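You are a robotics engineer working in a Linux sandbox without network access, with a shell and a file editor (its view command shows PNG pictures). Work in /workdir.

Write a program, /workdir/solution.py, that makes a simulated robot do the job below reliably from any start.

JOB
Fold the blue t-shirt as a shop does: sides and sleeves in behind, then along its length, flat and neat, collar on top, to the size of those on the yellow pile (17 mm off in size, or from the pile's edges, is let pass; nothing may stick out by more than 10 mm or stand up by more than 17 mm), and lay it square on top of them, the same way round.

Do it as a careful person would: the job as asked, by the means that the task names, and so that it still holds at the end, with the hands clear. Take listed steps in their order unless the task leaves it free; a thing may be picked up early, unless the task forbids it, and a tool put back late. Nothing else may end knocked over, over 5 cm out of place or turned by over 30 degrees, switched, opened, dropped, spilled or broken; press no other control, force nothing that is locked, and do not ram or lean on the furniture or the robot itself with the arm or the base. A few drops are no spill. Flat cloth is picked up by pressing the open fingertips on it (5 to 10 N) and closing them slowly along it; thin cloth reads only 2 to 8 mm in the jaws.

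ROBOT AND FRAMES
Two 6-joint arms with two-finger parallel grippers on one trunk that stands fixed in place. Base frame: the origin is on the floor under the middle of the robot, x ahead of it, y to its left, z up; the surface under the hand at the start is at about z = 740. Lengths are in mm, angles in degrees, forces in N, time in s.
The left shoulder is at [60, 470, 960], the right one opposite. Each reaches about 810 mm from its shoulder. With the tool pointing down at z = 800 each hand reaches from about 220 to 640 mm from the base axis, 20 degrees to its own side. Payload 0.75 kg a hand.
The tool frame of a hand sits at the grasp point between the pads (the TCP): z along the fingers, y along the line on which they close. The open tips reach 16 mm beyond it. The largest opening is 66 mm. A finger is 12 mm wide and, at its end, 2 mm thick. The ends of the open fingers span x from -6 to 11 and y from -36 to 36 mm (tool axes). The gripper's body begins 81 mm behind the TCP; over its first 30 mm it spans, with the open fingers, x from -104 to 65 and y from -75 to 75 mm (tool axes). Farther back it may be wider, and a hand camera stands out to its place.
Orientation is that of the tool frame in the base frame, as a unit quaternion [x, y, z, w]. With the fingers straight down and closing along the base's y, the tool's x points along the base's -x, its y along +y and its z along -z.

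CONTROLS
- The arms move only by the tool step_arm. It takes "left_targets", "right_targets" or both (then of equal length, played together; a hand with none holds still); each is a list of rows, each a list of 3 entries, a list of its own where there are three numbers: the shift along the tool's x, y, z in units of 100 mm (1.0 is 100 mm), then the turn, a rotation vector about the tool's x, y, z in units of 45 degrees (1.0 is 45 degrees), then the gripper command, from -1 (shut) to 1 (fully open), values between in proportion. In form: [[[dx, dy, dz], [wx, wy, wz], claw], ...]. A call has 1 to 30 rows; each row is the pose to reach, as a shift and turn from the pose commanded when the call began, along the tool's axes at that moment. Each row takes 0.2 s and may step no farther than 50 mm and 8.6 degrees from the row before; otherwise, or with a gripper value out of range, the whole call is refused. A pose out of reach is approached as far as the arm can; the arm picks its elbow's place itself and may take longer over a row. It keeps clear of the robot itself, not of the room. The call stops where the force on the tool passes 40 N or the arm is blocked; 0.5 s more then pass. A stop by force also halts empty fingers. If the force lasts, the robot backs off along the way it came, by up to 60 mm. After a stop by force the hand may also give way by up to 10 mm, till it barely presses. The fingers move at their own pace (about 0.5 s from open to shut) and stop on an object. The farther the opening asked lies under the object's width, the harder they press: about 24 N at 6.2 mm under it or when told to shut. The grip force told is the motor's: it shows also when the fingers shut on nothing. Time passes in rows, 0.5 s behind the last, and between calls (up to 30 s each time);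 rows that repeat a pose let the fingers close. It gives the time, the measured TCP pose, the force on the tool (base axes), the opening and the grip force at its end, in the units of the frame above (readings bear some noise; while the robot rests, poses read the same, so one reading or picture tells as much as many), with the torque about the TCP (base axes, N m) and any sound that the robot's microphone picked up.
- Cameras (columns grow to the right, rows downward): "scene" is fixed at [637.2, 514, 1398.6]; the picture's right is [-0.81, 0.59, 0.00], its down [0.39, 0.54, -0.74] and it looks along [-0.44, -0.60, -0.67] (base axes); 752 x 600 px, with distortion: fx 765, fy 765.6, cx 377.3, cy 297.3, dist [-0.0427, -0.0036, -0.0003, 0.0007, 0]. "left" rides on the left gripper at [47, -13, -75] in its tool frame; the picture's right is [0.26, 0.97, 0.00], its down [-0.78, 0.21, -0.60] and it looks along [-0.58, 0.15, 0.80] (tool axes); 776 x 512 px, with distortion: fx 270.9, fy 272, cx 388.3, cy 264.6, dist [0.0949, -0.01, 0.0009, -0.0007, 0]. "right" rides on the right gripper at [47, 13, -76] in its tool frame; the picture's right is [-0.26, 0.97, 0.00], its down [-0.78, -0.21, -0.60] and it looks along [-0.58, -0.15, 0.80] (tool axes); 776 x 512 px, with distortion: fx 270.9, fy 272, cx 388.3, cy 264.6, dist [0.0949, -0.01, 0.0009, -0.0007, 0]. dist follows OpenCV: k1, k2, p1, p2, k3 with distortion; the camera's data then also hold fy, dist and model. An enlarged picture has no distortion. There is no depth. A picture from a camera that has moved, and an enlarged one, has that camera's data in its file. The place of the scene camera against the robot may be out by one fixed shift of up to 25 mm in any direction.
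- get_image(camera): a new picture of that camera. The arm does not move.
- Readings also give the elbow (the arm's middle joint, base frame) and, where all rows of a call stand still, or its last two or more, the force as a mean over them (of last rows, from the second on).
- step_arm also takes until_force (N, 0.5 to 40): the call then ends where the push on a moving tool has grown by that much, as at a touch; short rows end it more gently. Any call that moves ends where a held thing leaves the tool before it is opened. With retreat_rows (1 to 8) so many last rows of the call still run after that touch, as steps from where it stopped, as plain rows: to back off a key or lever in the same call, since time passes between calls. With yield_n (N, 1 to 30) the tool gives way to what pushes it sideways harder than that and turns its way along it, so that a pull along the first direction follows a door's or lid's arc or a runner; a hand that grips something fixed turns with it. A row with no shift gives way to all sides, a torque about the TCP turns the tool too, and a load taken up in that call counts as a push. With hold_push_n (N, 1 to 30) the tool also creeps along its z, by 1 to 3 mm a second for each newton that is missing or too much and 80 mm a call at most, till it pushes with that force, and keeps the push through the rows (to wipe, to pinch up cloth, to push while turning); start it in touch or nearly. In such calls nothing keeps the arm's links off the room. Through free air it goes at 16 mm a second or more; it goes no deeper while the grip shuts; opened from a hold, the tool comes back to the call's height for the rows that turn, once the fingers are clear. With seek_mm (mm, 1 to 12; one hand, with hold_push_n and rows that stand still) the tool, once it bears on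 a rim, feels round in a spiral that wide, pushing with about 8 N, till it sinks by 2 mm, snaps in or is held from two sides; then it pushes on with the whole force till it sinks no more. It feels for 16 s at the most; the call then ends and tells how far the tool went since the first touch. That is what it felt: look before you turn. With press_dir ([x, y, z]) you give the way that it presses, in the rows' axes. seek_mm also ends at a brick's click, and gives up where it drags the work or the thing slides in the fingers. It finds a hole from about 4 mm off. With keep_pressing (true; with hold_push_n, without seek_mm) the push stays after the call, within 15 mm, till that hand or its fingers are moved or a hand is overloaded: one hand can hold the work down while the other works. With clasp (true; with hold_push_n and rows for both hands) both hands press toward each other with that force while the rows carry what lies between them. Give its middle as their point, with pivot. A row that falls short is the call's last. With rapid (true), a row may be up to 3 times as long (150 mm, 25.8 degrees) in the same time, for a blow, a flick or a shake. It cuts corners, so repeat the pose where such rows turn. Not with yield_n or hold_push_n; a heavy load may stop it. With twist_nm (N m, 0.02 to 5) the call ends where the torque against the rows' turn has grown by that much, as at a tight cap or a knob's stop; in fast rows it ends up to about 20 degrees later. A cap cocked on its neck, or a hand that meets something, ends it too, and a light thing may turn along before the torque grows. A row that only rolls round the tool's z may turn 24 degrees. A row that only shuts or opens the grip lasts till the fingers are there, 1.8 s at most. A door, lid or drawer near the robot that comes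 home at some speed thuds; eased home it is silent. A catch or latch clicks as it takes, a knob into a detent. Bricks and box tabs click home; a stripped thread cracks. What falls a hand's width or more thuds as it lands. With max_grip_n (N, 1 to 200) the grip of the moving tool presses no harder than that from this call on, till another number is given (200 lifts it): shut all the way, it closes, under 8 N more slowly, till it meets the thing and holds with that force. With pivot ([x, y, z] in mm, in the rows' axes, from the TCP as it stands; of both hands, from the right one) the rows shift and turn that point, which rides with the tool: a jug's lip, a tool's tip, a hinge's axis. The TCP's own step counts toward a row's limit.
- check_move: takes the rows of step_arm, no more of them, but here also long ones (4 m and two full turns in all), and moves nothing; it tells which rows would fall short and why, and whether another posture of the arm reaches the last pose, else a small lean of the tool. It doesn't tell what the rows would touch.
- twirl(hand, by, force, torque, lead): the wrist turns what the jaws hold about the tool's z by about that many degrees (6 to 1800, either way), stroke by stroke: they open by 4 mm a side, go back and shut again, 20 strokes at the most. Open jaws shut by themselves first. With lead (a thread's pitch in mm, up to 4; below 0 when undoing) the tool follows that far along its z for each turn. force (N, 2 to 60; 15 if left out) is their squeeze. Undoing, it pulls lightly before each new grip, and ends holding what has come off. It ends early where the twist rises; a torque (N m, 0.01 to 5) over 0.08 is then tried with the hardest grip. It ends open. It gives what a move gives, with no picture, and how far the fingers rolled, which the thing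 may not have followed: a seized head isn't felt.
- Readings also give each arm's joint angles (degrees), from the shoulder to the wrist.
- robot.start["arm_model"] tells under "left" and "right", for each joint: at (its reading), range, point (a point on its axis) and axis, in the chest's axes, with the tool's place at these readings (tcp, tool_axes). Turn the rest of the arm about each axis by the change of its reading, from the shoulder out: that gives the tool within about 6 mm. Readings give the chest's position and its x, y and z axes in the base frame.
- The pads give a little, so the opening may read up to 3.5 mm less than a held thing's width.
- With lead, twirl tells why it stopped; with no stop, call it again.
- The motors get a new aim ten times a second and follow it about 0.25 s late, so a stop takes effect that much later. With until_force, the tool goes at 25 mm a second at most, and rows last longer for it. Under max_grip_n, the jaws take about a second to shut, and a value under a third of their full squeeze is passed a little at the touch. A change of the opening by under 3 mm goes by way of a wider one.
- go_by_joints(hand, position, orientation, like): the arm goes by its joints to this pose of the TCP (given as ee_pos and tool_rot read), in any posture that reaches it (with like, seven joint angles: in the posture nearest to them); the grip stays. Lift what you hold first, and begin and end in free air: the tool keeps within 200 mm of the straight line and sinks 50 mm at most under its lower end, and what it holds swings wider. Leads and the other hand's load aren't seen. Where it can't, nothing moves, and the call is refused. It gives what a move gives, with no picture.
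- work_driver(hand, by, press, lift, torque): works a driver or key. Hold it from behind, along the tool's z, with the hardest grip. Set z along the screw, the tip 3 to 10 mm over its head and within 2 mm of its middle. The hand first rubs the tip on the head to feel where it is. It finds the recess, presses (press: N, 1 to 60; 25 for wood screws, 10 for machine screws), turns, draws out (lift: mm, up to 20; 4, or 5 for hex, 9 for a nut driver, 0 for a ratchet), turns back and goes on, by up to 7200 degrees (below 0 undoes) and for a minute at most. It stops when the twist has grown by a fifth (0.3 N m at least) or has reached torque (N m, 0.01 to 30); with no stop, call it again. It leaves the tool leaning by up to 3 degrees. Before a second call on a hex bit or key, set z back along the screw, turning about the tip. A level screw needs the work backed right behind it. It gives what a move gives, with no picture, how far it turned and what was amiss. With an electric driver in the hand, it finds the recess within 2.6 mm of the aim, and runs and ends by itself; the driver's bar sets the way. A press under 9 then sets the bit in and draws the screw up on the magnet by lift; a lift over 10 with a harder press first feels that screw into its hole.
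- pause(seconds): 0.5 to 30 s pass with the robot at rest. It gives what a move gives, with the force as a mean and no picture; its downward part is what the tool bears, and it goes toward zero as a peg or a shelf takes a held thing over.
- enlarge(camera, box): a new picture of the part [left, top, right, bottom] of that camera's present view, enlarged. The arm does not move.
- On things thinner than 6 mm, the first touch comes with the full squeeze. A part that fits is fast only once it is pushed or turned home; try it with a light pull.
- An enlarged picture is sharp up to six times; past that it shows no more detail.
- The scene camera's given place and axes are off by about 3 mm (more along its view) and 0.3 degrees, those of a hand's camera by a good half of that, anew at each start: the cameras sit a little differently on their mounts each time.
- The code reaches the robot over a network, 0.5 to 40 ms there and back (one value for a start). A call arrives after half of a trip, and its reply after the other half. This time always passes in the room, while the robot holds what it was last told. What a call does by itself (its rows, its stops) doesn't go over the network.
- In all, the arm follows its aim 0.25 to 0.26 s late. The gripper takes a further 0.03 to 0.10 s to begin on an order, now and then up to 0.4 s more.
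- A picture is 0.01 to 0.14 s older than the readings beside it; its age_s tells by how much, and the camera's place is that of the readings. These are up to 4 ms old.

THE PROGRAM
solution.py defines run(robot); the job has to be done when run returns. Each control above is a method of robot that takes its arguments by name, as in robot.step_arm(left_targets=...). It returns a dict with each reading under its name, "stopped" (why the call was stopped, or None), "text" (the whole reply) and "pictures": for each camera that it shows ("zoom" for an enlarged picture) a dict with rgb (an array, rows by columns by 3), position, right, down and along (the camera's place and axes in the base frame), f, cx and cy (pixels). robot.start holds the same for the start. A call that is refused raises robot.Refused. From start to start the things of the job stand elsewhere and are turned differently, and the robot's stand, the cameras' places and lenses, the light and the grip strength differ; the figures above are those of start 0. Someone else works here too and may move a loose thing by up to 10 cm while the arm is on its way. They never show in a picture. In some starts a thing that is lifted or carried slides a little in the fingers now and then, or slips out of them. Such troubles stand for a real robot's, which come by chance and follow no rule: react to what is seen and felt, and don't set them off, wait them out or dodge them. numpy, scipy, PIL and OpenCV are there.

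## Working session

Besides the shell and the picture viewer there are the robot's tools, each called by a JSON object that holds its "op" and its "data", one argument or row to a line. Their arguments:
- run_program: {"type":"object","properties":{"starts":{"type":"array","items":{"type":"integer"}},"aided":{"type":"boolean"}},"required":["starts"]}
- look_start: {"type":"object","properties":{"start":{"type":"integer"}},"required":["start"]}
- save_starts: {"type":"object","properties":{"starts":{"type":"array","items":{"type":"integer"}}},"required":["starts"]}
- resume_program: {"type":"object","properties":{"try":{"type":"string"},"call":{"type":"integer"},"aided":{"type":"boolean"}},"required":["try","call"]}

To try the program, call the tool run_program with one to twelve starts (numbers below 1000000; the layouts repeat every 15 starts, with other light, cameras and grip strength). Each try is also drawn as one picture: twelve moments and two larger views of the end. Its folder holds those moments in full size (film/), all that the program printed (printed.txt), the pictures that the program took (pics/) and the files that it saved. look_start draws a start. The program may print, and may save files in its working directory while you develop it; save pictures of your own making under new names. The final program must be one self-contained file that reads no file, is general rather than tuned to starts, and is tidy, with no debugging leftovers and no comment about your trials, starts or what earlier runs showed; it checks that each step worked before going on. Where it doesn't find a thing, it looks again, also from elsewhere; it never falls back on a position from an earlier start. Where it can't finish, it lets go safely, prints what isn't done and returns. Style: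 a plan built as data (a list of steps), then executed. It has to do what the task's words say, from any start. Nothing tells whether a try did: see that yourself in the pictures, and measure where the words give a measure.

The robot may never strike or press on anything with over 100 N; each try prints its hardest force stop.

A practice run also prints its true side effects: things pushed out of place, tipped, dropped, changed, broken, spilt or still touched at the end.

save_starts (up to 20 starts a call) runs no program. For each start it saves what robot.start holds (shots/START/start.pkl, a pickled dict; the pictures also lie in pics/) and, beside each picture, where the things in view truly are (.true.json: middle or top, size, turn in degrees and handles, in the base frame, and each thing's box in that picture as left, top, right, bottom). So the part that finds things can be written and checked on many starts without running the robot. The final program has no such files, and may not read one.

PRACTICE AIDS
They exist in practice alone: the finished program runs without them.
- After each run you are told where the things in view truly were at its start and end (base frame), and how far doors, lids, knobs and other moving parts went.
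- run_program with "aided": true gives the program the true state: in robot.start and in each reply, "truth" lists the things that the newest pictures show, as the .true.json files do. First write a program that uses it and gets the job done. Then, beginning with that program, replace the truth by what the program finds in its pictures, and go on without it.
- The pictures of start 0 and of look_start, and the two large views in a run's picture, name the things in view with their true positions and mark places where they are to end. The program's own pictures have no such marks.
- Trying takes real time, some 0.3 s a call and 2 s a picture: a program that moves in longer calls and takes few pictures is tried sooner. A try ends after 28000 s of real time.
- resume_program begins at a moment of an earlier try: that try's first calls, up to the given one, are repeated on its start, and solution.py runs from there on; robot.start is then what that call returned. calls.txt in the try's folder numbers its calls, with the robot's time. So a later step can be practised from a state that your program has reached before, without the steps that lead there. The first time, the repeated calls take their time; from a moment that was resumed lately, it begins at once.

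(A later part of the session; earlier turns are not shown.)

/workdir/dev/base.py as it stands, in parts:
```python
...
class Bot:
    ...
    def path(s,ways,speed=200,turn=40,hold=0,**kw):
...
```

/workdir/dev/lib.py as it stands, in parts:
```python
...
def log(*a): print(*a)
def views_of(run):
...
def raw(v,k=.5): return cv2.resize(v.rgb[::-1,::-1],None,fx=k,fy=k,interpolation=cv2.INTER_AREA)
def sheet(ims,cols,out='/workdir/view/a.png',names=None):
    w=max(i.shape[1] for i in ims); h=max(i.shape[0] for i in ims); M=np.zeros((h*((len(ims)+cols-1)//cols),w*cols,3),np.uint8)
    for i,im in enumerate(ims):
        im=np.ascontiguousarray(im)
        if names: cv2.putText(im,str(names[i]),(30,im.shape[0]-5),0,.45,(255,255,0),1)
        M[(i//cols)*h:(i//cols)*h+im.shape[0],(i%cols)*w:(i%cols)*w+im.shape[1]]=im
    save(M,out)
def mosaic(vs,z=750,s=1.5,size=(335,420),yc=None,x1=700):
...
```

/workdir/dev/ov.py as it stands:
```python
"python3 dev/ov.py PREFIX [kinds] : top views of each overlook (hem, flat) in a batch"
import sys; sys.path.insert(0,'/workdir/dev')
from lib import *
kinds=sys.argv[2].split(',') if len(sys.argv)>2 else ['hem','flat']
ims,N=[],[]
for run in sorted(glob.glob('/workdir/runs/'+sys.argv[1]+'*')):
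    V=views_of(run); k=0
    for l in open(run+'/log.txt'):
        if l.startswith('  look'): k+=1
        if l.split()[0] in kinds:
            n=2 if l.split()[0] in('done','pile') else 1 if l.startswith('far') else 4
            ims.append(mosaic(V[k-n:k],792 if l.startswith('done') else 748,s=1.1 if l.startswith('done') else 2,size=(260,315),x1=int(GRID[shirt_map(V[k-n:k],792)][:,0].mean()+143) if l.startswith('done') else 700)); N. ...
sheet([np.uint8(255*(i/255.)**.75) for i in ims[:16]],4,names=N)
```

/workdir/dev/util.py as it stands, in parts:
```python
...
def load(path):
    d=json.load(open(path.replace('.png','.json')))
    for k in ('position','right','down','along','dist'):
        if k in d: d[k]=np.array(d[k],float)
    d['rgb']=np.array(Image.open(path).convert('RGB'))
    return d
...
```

```bash
cd /workdir; cat > dev/dg.py <<'E'
"scene picture used for the hem-hand choice + the hand's view after it"
import sys; sys.path.insert(0,'/workdir/dev')
from lib import *
ims,N=[],[]
for run in sorted(glob.glob('/workdir/runs/'+sys.argv[1]+'*')):
    V=views_of(run); k=0; sc=sorted(glob.glob(run+'/pics/*scene.png'))[1:]; j=0
    for l in open(run+'/log.txt'):
        if l.startswith('  look'): k+=1
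        if l.startswith('far scene'):
            n=int(os.path.basename(V[k].f)[:3]); f=[s for s in sc if int(os.path.basename(s)[:3])<n][-1]
            im=load(f)['rgb']; lg=np.log(im+6.); r,c=np.nonzero(ndimage.binary_opening(lg[...,2]-lg[...,0]>.55,iterations=2))
            r0=int(np.clip(np.median(r)-130,0,600-260)); c0=int(np.clip(np.median(c)-180,0,752-360))
            ims+= [cv2.resize(im[r0:r0+260,c0:c0+360],(277,200)), mosaic([V[k]],748,s=2.4,size=(200,277),x1=670,yc=-40)]; N+=[run.split('start')[1]+' '+l.split()[2],'']
sheet([np.uint8(255*(i/255.)**.75) for i in ims[:24]],6,names=N)
E
python3 dev/dg.py 105; for s in 50 56 58; do echo "== $s"; grep "^peek diag\|^peek sleeves\|^hem \|^far \|STOP\|SETB\|^lane\|^zero" runs/105_start$s/log.txt | sed 's/array//g; s/\.0//g; s/\.,/,/g; s/\.\]/]/g; s/  */ /g; s/(\[/[/g; s/\])/]/g; s/, /,/g; s/\[(\[.*//' | cut -c1-170; done; grep -h "^far scene" runs/105*/log.txt | sed 's/array//g' | cut -c1-120
```

```text
== 50
zero {'left': [ 0.4,-0. ,-0. ,-3.4,1.2,-1.2],'right': [ 0.4,0.1,0.1,-2.3,1.3,-0.7]} bound -430 204 282 [434.2 138.7]
lane -120 -50
far scene right 
peek diag [[283,100,806],[ 283,-337,813]] [[[457,-159,753],[271,-361,812],[537,-200,741],[277,124,819]],[452,33,742],839] [[433,203],-87)]
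far tip right [544.4 -89.3]
peek sleeves [[ 242,76,1117],[ 242,-322,1131]] [[[213,28,818],[229,-285,816],[247,-325,1128],[236,102,1130]],[246,-112,1020],1151] [[433,203],-87)]
hem {'left': [331.8,29.7],'right': [ 327.2,-263.1]} 292.8 -0.8 print 1336
SETBACK the fingers did not get the cloth
STOP None ["left hand out of reach,approached as far as the arm can: row 1 (row 1: the arm would meet the robot's body; short by 4 mm and 0 degrees)"]
STOP None ["left hand out of reach,approached as far as the arm can: row 1 (row 1: the arm would meet the robot's body; short by 4 mm and 0 degrees)"]
STOP None ["left hand out of reach,approached as far as the arm can: row 1 (row 1: the arm would meet the robot's body; short by 4 mm and 0 degrees)"]
STOP None ["left hand out of reach,approached as far as the arm can: row 1 (row 1: the arm would meet the robot's body; short by 4 mm and 0 degrees)"]
STOP None ["left hand out of reach,approached as far as the arm can: row 1 (row 1: the arm would meet the robot's body; short by 4 mm and 0 degrees)"]
STOP None ["left hand out of reach,approached as far as the arm can: row 1 (row 1: the arm would meet the robot's body; short by 4 mm and 0 degrees)"]
STOP None ["left hand out of reach,approached as far as the arm can: row 1 (row 1: the arm would meet the robot's body; short by 4 mm and 0 degrees)"]
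STOP None ["left hand out of reach,approached as far as the arm can: row 1 (row 1: the arm would meet the robot's body; short by 4 mm and 0 degrees)"]
SETBACK the fingers did not get the cloth
STOP None ["left hand out of reach,approached as far as the arm can: row 1 (row 1: the arm would meet the robot's body; short by 4 mm and 0 degrees)"]
STOP None ["left hand out of reach,approached as far as the arm can: row 1 (row 1: the arm would meet the robot's body; short by 4 mm and 0 degrees)"]
STOP None ["left hand out of reach,approached as far as the arm can: row 1 (row 1: the arm would meet the robot's body; short by 4 mm and 0 degrees)"]
STOP None ["left hand out of reach,approached as far as the arm can: row 1 (row 1: the arm would meet the robot's body; short by 4 mm and 0 degrees)"]
STOP None ["left hand out of reach,approached as far as the arm can: row 1 (row 1: the arm would meet the robot's body; short by 4 mm and 0 degrees)"]
STOP None ["left hand out of reach,approached as far as the arm can: row 1 (row 1: the arm would meet the robot's body; short by 4 mm and 0 degrees)"]
STOP None ["left hand out of reach,approached as far as the arm can: row 1 (row 1: the arm would meet the robot's body; short by 4 mm and 0 degrees)"]
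SETBACK the fingers did not get the cloth
lane -120 -50
== 56
zero {'left': [-0. ,0.3,0.3,0.8,-0.4,-2.7],'right': [-0.4,-0. ,-0. ,2. ,-1.3,-2.2]} bound -490 256 280 [427.3 97.8]
lane -120 -50
STOP stopped in row 4 (right hand): the held thing left the tool; the commanded pose is now the measured one ['stopped in row 4 (right hand): the held thing left the tool
far scene right 
peek diag [[284,96,805],[ 283,-334,814]] [[[276,-350,829],[427,-141,742],[278,116,820],[535,-238,741]],[455,8,743],850] [[437,196],-87)]
far tip right [ 536.2 -127.7]
peek sleeves [[ 245,76,1114],[ 244,-320,1128]] [[[235,-281,800],[252,21,825],[238,93,1128],[243,-310,1127]],[281,-116,1004],1154] [[437,196],-87)]
hem {'left': [352.4,3.2],'right': [ 310.8,-264.9]} 271.3 -8.8 print 0
far scene right 
peek diag [[285,98,804],[ 283,-335,814]] [[[463,-168,747],[277,-353,841],[544,-218,741],[280,121,844]],[448,19,742],856] [[437,196],-87)]
far tip right [ 550.9 -108.3]
peek sleeves [[ 245,75,1115],[ 245,-319,1129]] [[[222,44,805],[249,-273,800],[244,-311,1128],[243,89,1152]],[251,-110,1007],1163] [[437,196],-87)]
hem {'left': [316.8,47. ],'right': [ 311.8,-264.1]} 311.1 -0.9 print 1156
hem {'left': [247.1,109.4],'right': [ 241.1,-211.3]} 320.7 -1 print 4072
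hem {'left': [247.3,109.6],'right': [ 239.8,-211.7]} 321.3 -1.3 print 788
lane -120 -50
== 58
zero {'left': [-0.8,-0.1,-0.1,4.5,2.7,-3.6],'right': [ 0.6,-0.1,-0.1,-3.5,1.8,3. ]} bound -338 204 374 [478.9 215.3]
lane -68 -5
far scene left 
peek diag [[283,139,808],[ 284,-274,812]] [[[455,-131,743],[280,-306,826],[486,-53,742],[308,167,785]],[311,118,778],869] [[462,287],-88)]
far tip left [479. 23.7]
far scene right 
peek diag [[283,140,807],[ 284,-274,812]] [[[470,-133,744],[281,-305,827],[501,-100,741],[297,163,755]],[384,113,745],844] [[462,287],-88)]
far tip right [505.6 -46.7]
peek sleeves [[ 243,127,1123],[ 242,-266,1130]] [[[192,-19,913],[229,-200,826],[258,-263,1132],[288,94,1068]],[270,-12,1078],1160] [[462,287],-88)]
hem {'left': [378.7,-39. ],'right': [ 354.9,-196.7]} 159.5 -8.5 print 0
SETBACK the hem does not lie spread out
lane -70 -5
far scene left 
peek diag [[285,137,808],[ 285,-276,813]] [[[284,176,828],[414,-23,742],[271,-309,830],[505,85,745]],[441,-164,742],858] [[462,287],-88)]
far tip left [503.5 155.2]
peek sleeves [[ 245,127,1123],[ 244,-268,1129]] [[[230,68,795],[251,-234,832],[238,-302,1146],[253,133,1130]],[250,-73,1020],1166] [[462,287],-88)]
hem {'left': [292.3,58.4],'right': [ 332.9,-217.1]} 278.4 8.3 print 1240
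STOP None ["left hand out of reach,approached as far as the arm can: row 4 (row 4: the arm would meet the robot's body; short by 4 mm and 0 degrees)"]
far scene left [(([493.6, 148.7]), (505.6)), (([476.8, -58.5]), (448.4))]
far scene left [(([528.4,  95.5]), (511.3)), (([493.3, -45.3]), (456.8))]
far scene left [(([471.5,  78.6]), (453.1)), (([ 425.8, -119.4]), (431.9))]
far scene right [(([549.7, -33.7]), (469.5)), (([ 548. , -105.8]), (533.5))]
far scene right [(([564.3, -36.8]), (480.9)), (([546.7, -88.7]), (524.2))]
far scene right [(([522.6, 107.4]), (511.8)), (([ 568.9, -102.3]), (550.3))]
far scene right [(([498., 112.]), (492.2)), (([ 542. , -106.2]), (528.4))]
far scene right [(([510.9, 107.3]), (501.4)), (([554.6, -86.9]), (530.4))]
far scene left [(([492.,  47.]), (456.4)), (([474.5, -67.1]), (450.4))]
far scene right [(([472.8, 113.5]), (470.7)), (([524.9, -42.3]), (483.3))]
far scene left [(([520.9, 140.3]), (525.7)), (([496.8, -52.4]), (463.2))]
```

View /workdir/view/a.png

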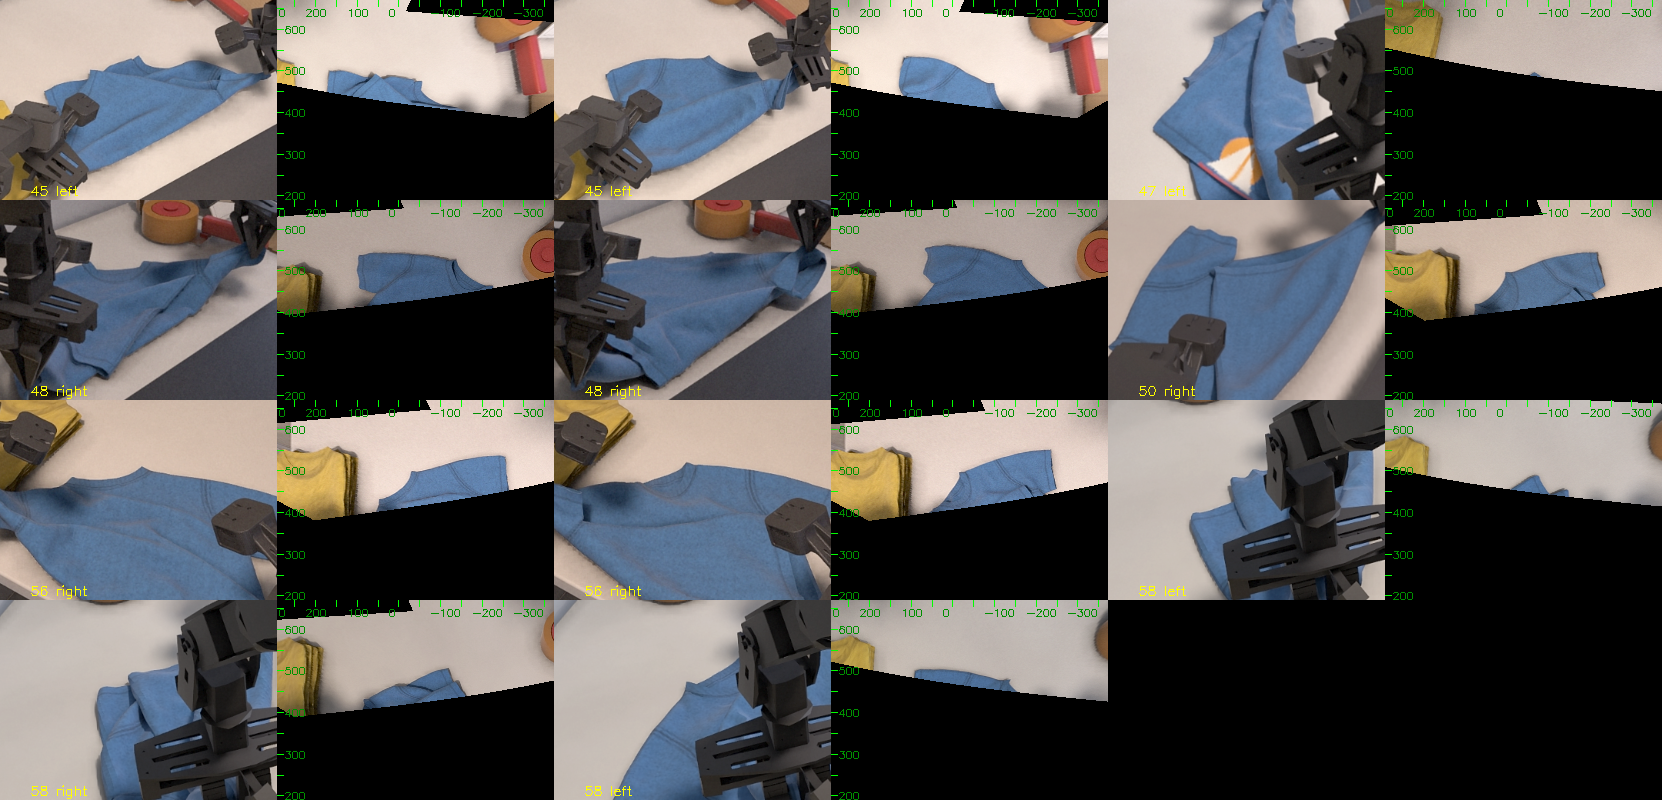

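```bash
cd /workdir; cat > dev/cl.sh <<'E'
#!/bin/bash
sed 's/array//g; s/\.0\b//g; s/\.,/,/g; s/\.\]/]/g; s/  */ /g; s/(\[/[/g; s/\])/]/g; s/, /,/g' | cut -c1-${1:-200}
E
chmod +x dev/cl.sh; sed -n '/===== lay_flat/,$p' runs/105_start58/log.txt | grep -v "^  " | dev/cl.sh 210; echo; sed -n '/===== check_flat/,/SETBACK/p' runs/105_start50/log.txt | grep -v "^  look\|^  truth" | head -48 | tail -36| dev/cl.sh 170; python3 dev/ov.py 105_start5[08] flat,done
```

```text
===== lay_flat call 199 t 303.2
peek hang [[ 642,119,1206],[ 643,-130,1205]] [[[649,120,1188],[626,-127,1179],[648,-146,859],[645,146,871]],[627,-17,790],1210] []
===== check_flat call 204 t 318
peek flat [[ 295,164,1150],[ 295,-172,1153]] [[[213,150,745],[196,-154,750],[504,-192,741],[511,161,744]],[620,-41,742],770] [[462,287],-88)]
flat 193 [440. 402] collar -45.9 1072 left [136,132,130,128,126,151,157,130] right [-170,-176,-182,-186,-190,-237,-228,-174]
===== tuck_right call 211 t 322.5
tuck [ 588. -124. 740] [234. -89.5 740. ]
pinch miss {'right': [1.9,1.4,7.1],'left': [-2.4,-0.5,6.5]}
widths [5.5,3]
peek up [[228,10,827],[591,8,869]] [[[210,147,747],[206,-2,749],[545,-65,742],[511,160,748]],[619,-6,791],875] [[462,287],-88)]
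===== check_right call 225 t 354.3
peek flat [[ 294,165,1151],[ 295,-172,1155]] [[[207,132,749],[204,-22,741],[542,-122,741],[509,160,748]],[621,-53,742],767] [[462,287],-88)]
flat 191 [440. 290] collar 44 1204 left [118,114,114,112,110,142,152,114] right [-88,-98,-107,-114,-118,-122,-130,-136]
===== tuck_left call 232 t 357.7
tuck [598. 32. 740] [222. 58. 740]
pinch miss {'left': [ 4.5,-2.1,8.7],'right': [-1.7,0.5,10.4]}
widths [2.8,2]
peek up [[600,-79,870],[217,-42,829]] [[[212,-7,764],[220,-21,749],[554,-125,741],[564,-22,744]],[623,-123,822],890] [[462,287],-88)]
===== check_strip call 246 t 386.4
peek flat [[ 293,165,1155],[ 296,-172,1154]] [[[205,11,742],[212,-15,742],[550,-124,741],[559,-10,742]],[623,-36,742],766] [[462,287],-88)]
flat 193 [442. 186] collar -19.9 1044 left [50,50,47,44,42,38,38,39] right [-83,-94,-101,-106,-110,-114,-126,-126]
===== draw_pile_near call 253 t 389.8
pile ([461.7,282.3],1.3,[224.8,190.4])
peek pile [[ 393,323,1118],[ 329,-299,1078]] [[[205,11,742],[212,-15,742],[550,-124,741],[559,-10,742]],[623,-36,742],766] [[462,287],-88)]
peek push [[600,283,748],[ 329,-300,1078]] [[[205,11,742],[212,-15,742],[550,-124,741],[559,-10,742]],[623,-36,742],766] [[462,287],-88)]
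pushed left [ 0.2 0. -1. ] 66 [525.4 288. 743.9] [526. 282.3]
pile ([386.4,284.1],1.3,[223.4,190.5])
peek pile [[ 333,327,1118],[ 329,-301,1078]] [[[205,11,742],[212,-15,742],[550,-124,741],[559,-10,742]],[623,-36,742],766] [[388,288],-87)]
STOP None ["left hand out of reach,approached as far as the arm can: row 4 (row 4: the arm would meet the robot's body; short by 4 mm and 0 degrees)"]
peek push [[241,285,760],[ 329,-301,1078]] [[[205,11,742],[212,-15,742],[550,-124,741],[559,-10,742]],[623,-36,742],766] [[388,288],-87)]
pushed left [ 0.2 0. -1. ] 66 [276.2 287.1 757.5] [284. 284.1]
pile ([396,283],0,[222,184])
peek pile [[ 333,326,1118],[ 328,-301,1078]] [[[205,11,742],[212,-15,742],[550,-124,741],[559,-10,742]],[623,-36,742],766] [[398,285],-89)]
peek push [[394,408,752],[ 328,-301,1078]] [[[205,11,742],[212,-15,742],[550,-124,741],[559,-10,742]],[623,-36,742],766] [[398,285],-89)]
pushed left [ 0. -0.5 -0.9] 66 [395.7 261.1 750.9] [396. 257]
pile ([394.5,154.3],-1.1,[223.2,184.3])
peek pile [[ 328,202,1114],[ 328,-302,1078]] [[[205,11,742],[212,-15,742],[550,-124,741],[559,-10,742]],[623,-36,742],766] [[397,160],-92)]
===== lay_on_pile call 296 t 447.3
pinch miss {'left': [ 7.4,1.2,14.2],'right': [ 4.1,-2. ,13.4]}
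widths [6.8,7.5]
half 45.4 -5
peek hung [[568,0,900],[558,-92,902]] [[[484,-36,741],[494,-60,741],[531,-122,747],[548,-12,741]],[626,-49,742],916] [[397,160],-92)]
peek behind [[539,196,912],[542,101,913]] [[[545,146,742],[556,129,741],[546,80,756],[555,177,743]],[634,146,742],928] [[397,160],-92)]
peek laid [[316,200,807],[321,108,806]] [[[483,183,783],[474,120,786],[457,67,787],[464,192,794]],[511,161,782],831] [[397,160],-92)]
widths [6.5,7.5]
===== check_packet call 314 t 490.2
done [ 5.6 -3. ] [228.1 191. ] far,left,near,right [ 3.6 -3.1 -7.6 2.2] widths [138,150,160,174,184]
peek done [[ 326,193,1114],[ 328,-300,1074]] [[[484,183,783],[474,120,785],[456,67,787],[465,192,794]],[512,160,782],824] [[397,160],-92)]
===== put_pile_back call 319 t 493.8
peek push [[ 331,299,1078],[393,25,754]] [[[484,183,783],[474,120,785],[456,67,787],[465,192,794]],[512,160,782],824] [[397,160],-92)]
pushed right [ 0. 0.6 -0.8] 66 [400.7 122.1 755.8] [394.5 125.6]
pile ([402.1,208.3],5.4,[233.6,190.9])
peek pile [[ 324,263,1117],[ 332,-297,1078]] [[[481,247,783],[476,184,785],[463,130,787],[461,255,794]],[511,227,781],823] [[396,217],-88)]
peek push [[257,210,751],[ 332,-297,1078]] [[[481,247,783],[476,184,785],[463,130,787],[461,255,794]],[511,227,781],823] [[396,217],-88)]
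pushed left [ 0.2 0. -1. ] 66 [351.4 210.1 747.3] [360.5 208.3]
pile ([476.7,199.4],2.1,[241.2,192.6])
peek pile [[ 411,249,1112],[ 331,-298,1078]] [[[561,233,783],[553,170,785],[537,117,787],[542,242,794]],[591,212,781],823] [[473,208],-90)]
===== end call 343 t 529.6

 t=187.6 r=541 #123 l [ 231. -113. 796] err [ 1.5 3.7 -7.9] rot 1 w 65.5 F [0.7,-2,1.9] q [-70. 62. 39. -12. 74. -63]
 t=188.9 r=542 #124 r [ 603. -130. 821] err [ -9.7 -0.5 -19.2] rot 3 w 34 F [-4.6,-2.9,0.1] q [ 37. 54. 53. -22. 53. 50]
 t=188.9 r=542 #124 l [ 229. -117. 819] err [ -0.2 7.9 -17.2] rot 2 w 33.5 F [-3.3,9.9,0.3] q [-70. 62. 35. -12. 78. -65]
 t=190.4 r=545 #125 r [ 603. -130. 770] err [-6.8 0.3 -9.1] rot 2 w 34 F [-3.8,-1.7,3.7] q [ 37. 59. 53. -24. 48. 53]
 t=190.4 r=545 #125 l [ 229. -117. 768] err [ 1.5 3.7 -7.5] rot 1 w 33.5 F [0.9,-1.2,2.3] q [-70. 66. 37. -12. 72. -63]
 t=191.2 r=548 #126 r [ 603. -130. 766] err [-5.9 0.9 -5.8] rot 2 w 34 F [-7.8,-4.7,6.4] q [ 37. 60. 53. -24. 48. 53]
 t=191.2 r=548 #126 l [ 229. -117. 764] err [ 1.6 3.5 -7.1] rot 1 w 33.5 F [0.5,-1.3,2.4] q [-70. 66. 37. -12. 72. -63]
 t=191.9 r=552 #127 r [ 603. -130. 762] err [-3.7 2.3 -1.6] rot 1 w 33.8 F [-7.5,-5.4,9.3] q [ 37. 60. 53. -24. 47. 54]
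 t=191.9 r=552 #127 l [ 229. -117. 760] err [ 1.9 2.9 -3. ] rot 1 w 33.8 F [-0.2,1.6,6.2] q [-70. 67. 37. -12. 72. -63]
 t=192.7 r=555 #128 l [ 229. -117. 756] err [ 1.6 2.8 -0. ] rot 1 w 33.8 F [-2.1,6.8,9.3] q [-70. 67. 37. -12. 71. -63]
pinch miss {'right': [4.3,3.5,6.1],'left': [ 0. ,-1.1,-0.1]}
 t=195.6 r=569 #129 r [ 603. -130. 762] err [-0.4 2.7 -2.2] rot 1 w 3.5 F [2.3,3.1,8.8] q [ 37. 60. 53. -24. 47. 54]
 t=195.6 r=569 #129 l [ 229. -117. 756] err [ 1.3 0.6 -2.5] rot 1 w 0 F [1.8,-2.4,7.8] q [-70. 67. 37. -12. 71. -63]
 t=197.3 r=576 #130 l [ 229. -117. 758] err [ 0.5 -0.2 -2.3] rot 1 w 27.8 F [1.5,-4.9,6.8] q [-70. 67. 37. -12. 71. -63]
 t=197.3 r=576 #130 r [ 603. -130. 764] err [-0. 2.4 -4.1] rot 1 w 27.2 F [2.6,3.1,6.7] q [ 37. 60. 53. -24. 47. 54]
 t=199.1 r=582 #131 l [ 240. -106. 866] err [ -5.1 4.8 -28.2] rot 4 w 28.5 F [2.6,-9.4,-1.6] q [-69. 57. 35. -12. 83. -64]
 t=199.1 r=582 #131 r [ 570. -129. 866] err [ -1.6 -5.2 -24.9] rot 3 w 27.8 F [7.3,5.7,-3.4] q [ 40. 45. 62. -23. 54. 53]
SETBACK the fingers did not get the cloth
===== check_flat call 138 t 209.4
 t=211.3 r=593 #139 l [ 385. 130. 1180] err [ 1.8 0.9 -10. ] rot 3 w 66 F [-4.2,5.6,-5.1] q [-48. 13. 51. 5. 94. -28]
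 t=211.3 r=593 #139 r [ 385. -220. 1180] err [ 1.5 -2. -8. ] rot 2 w 65.8 F [-4,-3.6,-4] q [ 39. 9. 55. -3. 106. 18]
 t=212.9 r=596 #142 l [ 290. 130. 1180] err [ 4.8 -2.3 -11.5] rot 2 w 66 F [1.7,-1.5,0.5] q [-56. 11. 53. -0. 109. -36]
 t=212.9 r=596 #142 r [ 290. -220. 1180] err [ 5.5 1.9 -8.7] rot 2 w 65.8 F [3.8,3.2,3.2] q [ 47. 1. 65. 0. 114. 27]
peek flat [[ 296,126,1153],[ 295,-218,1155]] [[[210,99,743],[210,-199,745],[527,-229,741],[577,88,757]],[635,-57,742],772] [[433,203],-87)]
flat 197 [444. 378] collar -57.9 1760 left [94,94,94,94,94,101,110,110] right [-202,-204,-206,-206,-208,-236,-248,-211]
===== tuck_right call 145 t 212.9
tuck [ 606. -136. 740] [ 222. -127.5 740. ]
 t=216.4 r=600 #146 r [ 598. -136. 829] err [ -7.9 -0.2 -13.2] rot 3 w 65.8 F [-6,-3.3,0.1] q [ 37. 52. 56. -22. 51. 49]
 t=216.4 r=600 #146 l [ 224. -124. 830] err [ 2.7 9.9 -12. ] rot 2 w 66 F [-2.5,11,0] q [-71. 58. 41. -13. 72. -65]
 t=217.4 r=601 #147 r [ 598. -136. 794] err [-6.1 1.1 -9.1] rot 2 w 65.8 F [-0.4,-0.4,1.6] q [ 37. 55. 57. -23. 48. 51]
 t=217.4 r=601 #147 l [ 224. -124. 795] err [ 3.2 4.7 -6.2] rot 1 w 66 F [0.8,-2.2,1.6] q [-71. 60. 43. -13. 68. -64]
 t=218.7 r=602 #148 r [ 605. -137. 818] err [-10.4 -3.1 -26.6] rot 3 w 33.8 F [-2.1,-0.8,-2.8] q [ 37. 54. 54. -22. 51. 49]
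 t=218.7 r=602 #148 l [ 221. -129. 817] err [ -0.8 6.5 -14.5] rot 2 w 34 F [-4.1,10.3,0.5] q [-71. 60. 39. -13. 71. -65]
 t=220.2 r=604 #149 r [ 605. -137. 767] err [-6.3 -0. -7.6] rot 2 w 33.8 F [-4.5,-2.3,5] q [ 37. 59. 55. -24. 46. 51]
 t=220.2 r=604 #149 l [ 221. -129. 766] err [-0.2 4.3 -8.6] rot 1 w 34 F [0,0.6,2.6] q [-71. 64. 41. -13. 66. -64]
 t=220.9 r=607 #150 r [ 605. -137. 763] err [-4.5 0.9 -2.3] rot 1 w 33.8 F [-3.9,-2.6,7.3] q [ 37. 59. 55. -24. 46. 52]
```

View /workdir/view/a.png

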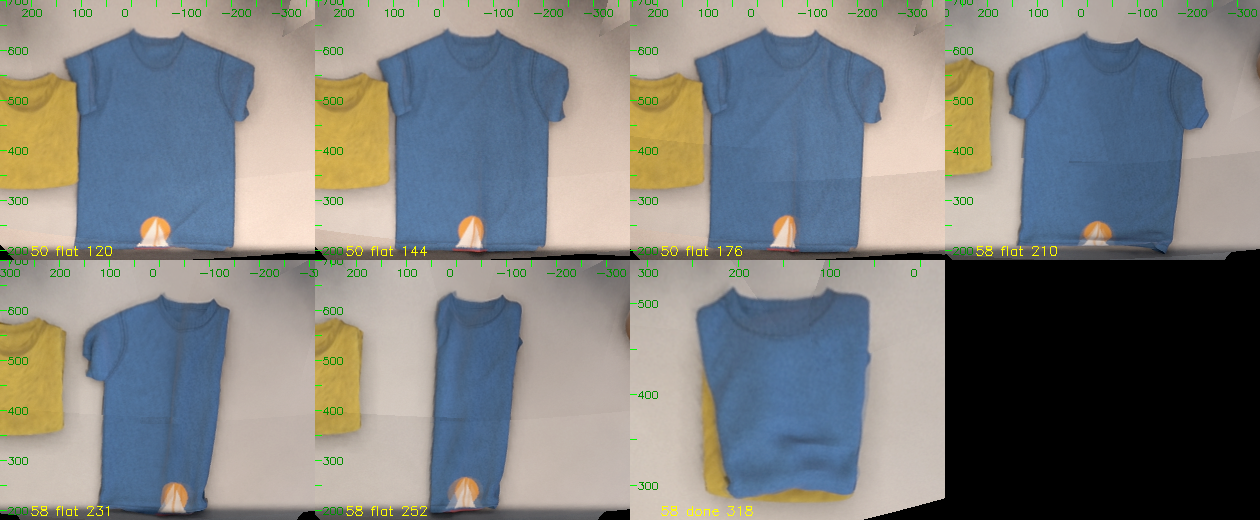

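```bash
cd /workdir; grep -n "truth\|^tip\|^span" runs/105_start47/log.txt | sed -n 7,26p | dev/cl.sh 170; grep -n "truth\|^tip\|^span" runs/105_start45/log.txt | sed -n 6,26p | dev/cl.sh 170; python3 - <<'E'
import sys; sys.path.insert(0,'/workdir/dev')
from lib import *
ims=[]
for run,idx in (('105_start47',1),('105_start45',0)):
    run='/workdir/runs/'+run; V=views_of(run); k=0; j=0
    for l in open(run+'/log.txt'):
        if l.startswith('  look'): k+=1
        if l.startswith('span'):
            if j==idx: ims+=[raw(v,.55) for v in V[k-3:k]]
            j+=1
sheet([np.uint8(255*(i/255.)**.75) for i in ims],3)
E
```

```text
22: truth {'own_corners': [[566,-112,742],[470,-114,741],[529,0,741],[531,-46,776]],'neck': [519,-42,769],'lies_open': 0.2,'top_z': 819}
24: truth {'own_corners': [[566,-112,742],[470,-114,741],[529,0,741],[531,-46,776]],'neck': [519,-42,769],'lies_open': 0.2,'top_z': 819}
28: truth {'own_corners': [[566,-112,742],[470,-114,741],[529,0,741],[531,-46,776]],'neck': [519,-42,769],'lies_open': 0.2,'top_z': 819}
30: truth {'own_corners': [[566,-112,742],[470,-114,741],[529,0,741],[531,-46,776]],'neck': [519,-42,769],'lies_open': 0.2,'top_z': 819}
35: truth {'own_corners': [[566,-112,742],[470,-114,741],[529,0,741],[531,-46,776]],'neck': [519,-42,769],'lies_open': 0.2,'top_z': 819}
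38: truth {'own_corners': [[566,-112,742],[470,-114,741],[529,0,741],[531,-46,776]],'neck': [519,-42,769],'lies_open': 0.2,'top_z': 819}
52: truth {'own_corners': [[572,-60,742],[475,-66,741],[531,61,741],[535,13,776]],'neck': [522,16,768],'lies_open': 0.2,'top_z': 819}
55: truth {'own_corners': [[572,-60,742],[475,-66,741],[531,61,741],[535,13,776]],'neck': [522,16,768],'lies_open': 0.2,'top_z': 819}
63: truth {'own_corners': [[572,-60,742],[475,-66,741],[531,61,741],[535,13,776]],'neck': [522,16,768],'lies_open': 0.2,'top_z': 819}
65: truth {'own_corners': [[572,-60,742],[475,-66,741],[531,61,741],[535,13,776]],'neck': [522,16,768],'lies_open': 0.2,'top_z': 819}
69: truth {'own_corners': [[572,-60,742],[475,-66,741],[531,61,741],[535,13,776]],'neck': [522,16,768],'lies_open': 0.2,'top_z': 819}
71: truth {'own_corners': [[572,-60,742],[475,-66,741],[531,61,741],[535,13,776]],'neck': [522,16,768],'lies_open': 0.2,'top_z': 819}
85: truth {'own_corners': [[516,-94,1192],[406,-43,1063],[504,-35,1074],[469,-32,1342]],'neck': [485,-1,1240],'lies_open': 0.1,'top_z': 1378}
88: truth {'own_corners': [[516,-98,1033],[404,-47,907],[503,-38,916],[473,-38,1185]],'neck': [486,-6,1083],'lies_open': 0.1,'top_z': 1223}
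91: truth {'own_corners': [[516,-97,1033],[402,-44,907],[501,-36,916],[473,-38,1185]],'neck': [486,-5,1083],'lies_open': 0.1,'top_z': 1223}
93:tip [510.7 4.7 903.3]
95: truth {'own_corners': [[516,-96,1033],[403,-44,907],[502,-36,916],[473,-38,1185]],'neck': [486,-4,1083],'lies_open': 0.1,'top_z': 1223}
97:tip [422.7 -25.3 903.3]
100:span 295.3
107: truth {'own_corners': [[420,6,1151],[410,-31,1368],[494,-55,1085],[479,48,923]],'neck': [400,-71,986],'lies_open': 0.1,'top_z': 1403}
18: truth {'own_corners': [[515,40,742],[440,100,741],[560,149,741],[531,112,776]],'neck': [524,123,769],'lies_open': 0.2,'top_z': 819}
22: truth {'own_corners': [[515,40,742],[440,100,741],[560,149,741],[531,112,776]],'neck': [524,123,769],'lies_open': 0.2,'top_z': 819}
24: truth {'own_corners': [[515,40,742],[440,100,741],[560,149,741],[531,112,776]],'neck': [524,123,769],'lies_open': 0.2,'top_z': 819}
28: truth {'own_corners': [[515,40,742],[440,100,741],[560,149,741],[531,112,776]],'neck': [524,123,769],'lies_open': 0.2,'top_z': 819}
30: truth {'own_corners': [[515,40,742],[440,100,741],[560,149,741],[531,112,776]],'neck': [524,123,769],'lies_open': 0.2,'top_z': 819}
35: truth {'own_corners': [[515,40,742],[440,100,741],[560,149,741],[531,112,776]],'neck': [524,123,769],'lies_open': 0.2,'top_z': 819}
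38: truth {'own_corners': [[515,40,742],[440,100,741],[560,149,741],[531,112,776]],'neck': [524,123,769],'lies_open': 0.2,'top_z': 819}
46: truth {'own_corners': [[515,40,742],[440,100,741],[560,149,741],[531,112,776]],'neck': [524,123,769],'lies_open': 0.2,'top_z': 819}
48: truth {'own_corners': [[515,40,742],[440,100,741],[560,149,741],[531,112,776]],'neck': [524,123,769],'lies_open': 0.2,'top_z': 819}
52: truth {'own_corners': [[515,40,742],[440,100,741],[560,149,741],[531,112,776]],'neck': [524,123,769],'lies_open': 0.2,'top_z': 819}
54: truth {'own_corners': [[515,40,742],[440,100,741],[560,149,741],[531,112,776]],'neck': [524,123,769],'lies_open': 0.2,'top_z': 819}
68: truth {'own_corners': [[432,-74,1285],[378,1,1165],[461,-51,1023],[501,-13,1127]],'neck': [436,6,1084],'lies_open': 0.1,'top_z': 1392}
71: truth {'own_corners': [[438,-80,1140],[380,0,1021],[462,-55,879],[503,-17,982]],'neck': [436,1,941],'lies_open': 0.1,'top_z': 1250}
74: truth {'own_corners': [[437,-79,1140],[380,1,1022],[461,-53,879],[502,-17,982]],'neck': [436,2,941],'lies_open': 0.1,'top_z': 1250}
76:tip [469.7 -45.1 880. ]
78: truth {'own_corners': [[437,-79,1140],[379,1,1022],[459,-53,879],[501,-17,982]],'neck': [435,2,941],'lies_open': 0.1,'top_z': 1250}
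80:tip [465.7 -49.1 880. ]
84:span None
88: truth {'own_corners': [[428,-71,1291],[376,3,1168],[460,-32,1025],[496,-22,1132]],'neck': [425,9,1089],'lies_open': 0.1,'top_z': 1398}
91: truth {'own_corners': [[433,-77,1149],[379,4,1029],[459,-34,884],[497,-25,990]],'neck': [425,8,949],'lies_open': 0.1,'top_z': 1259}
94: truth {'own_corners': [[434,-77,1148],[379,4,1029],[462,-34,884],[498,-25,990]],'neck': [426,7,949],'lies_open': 0.1,'top_z': 1259}
```

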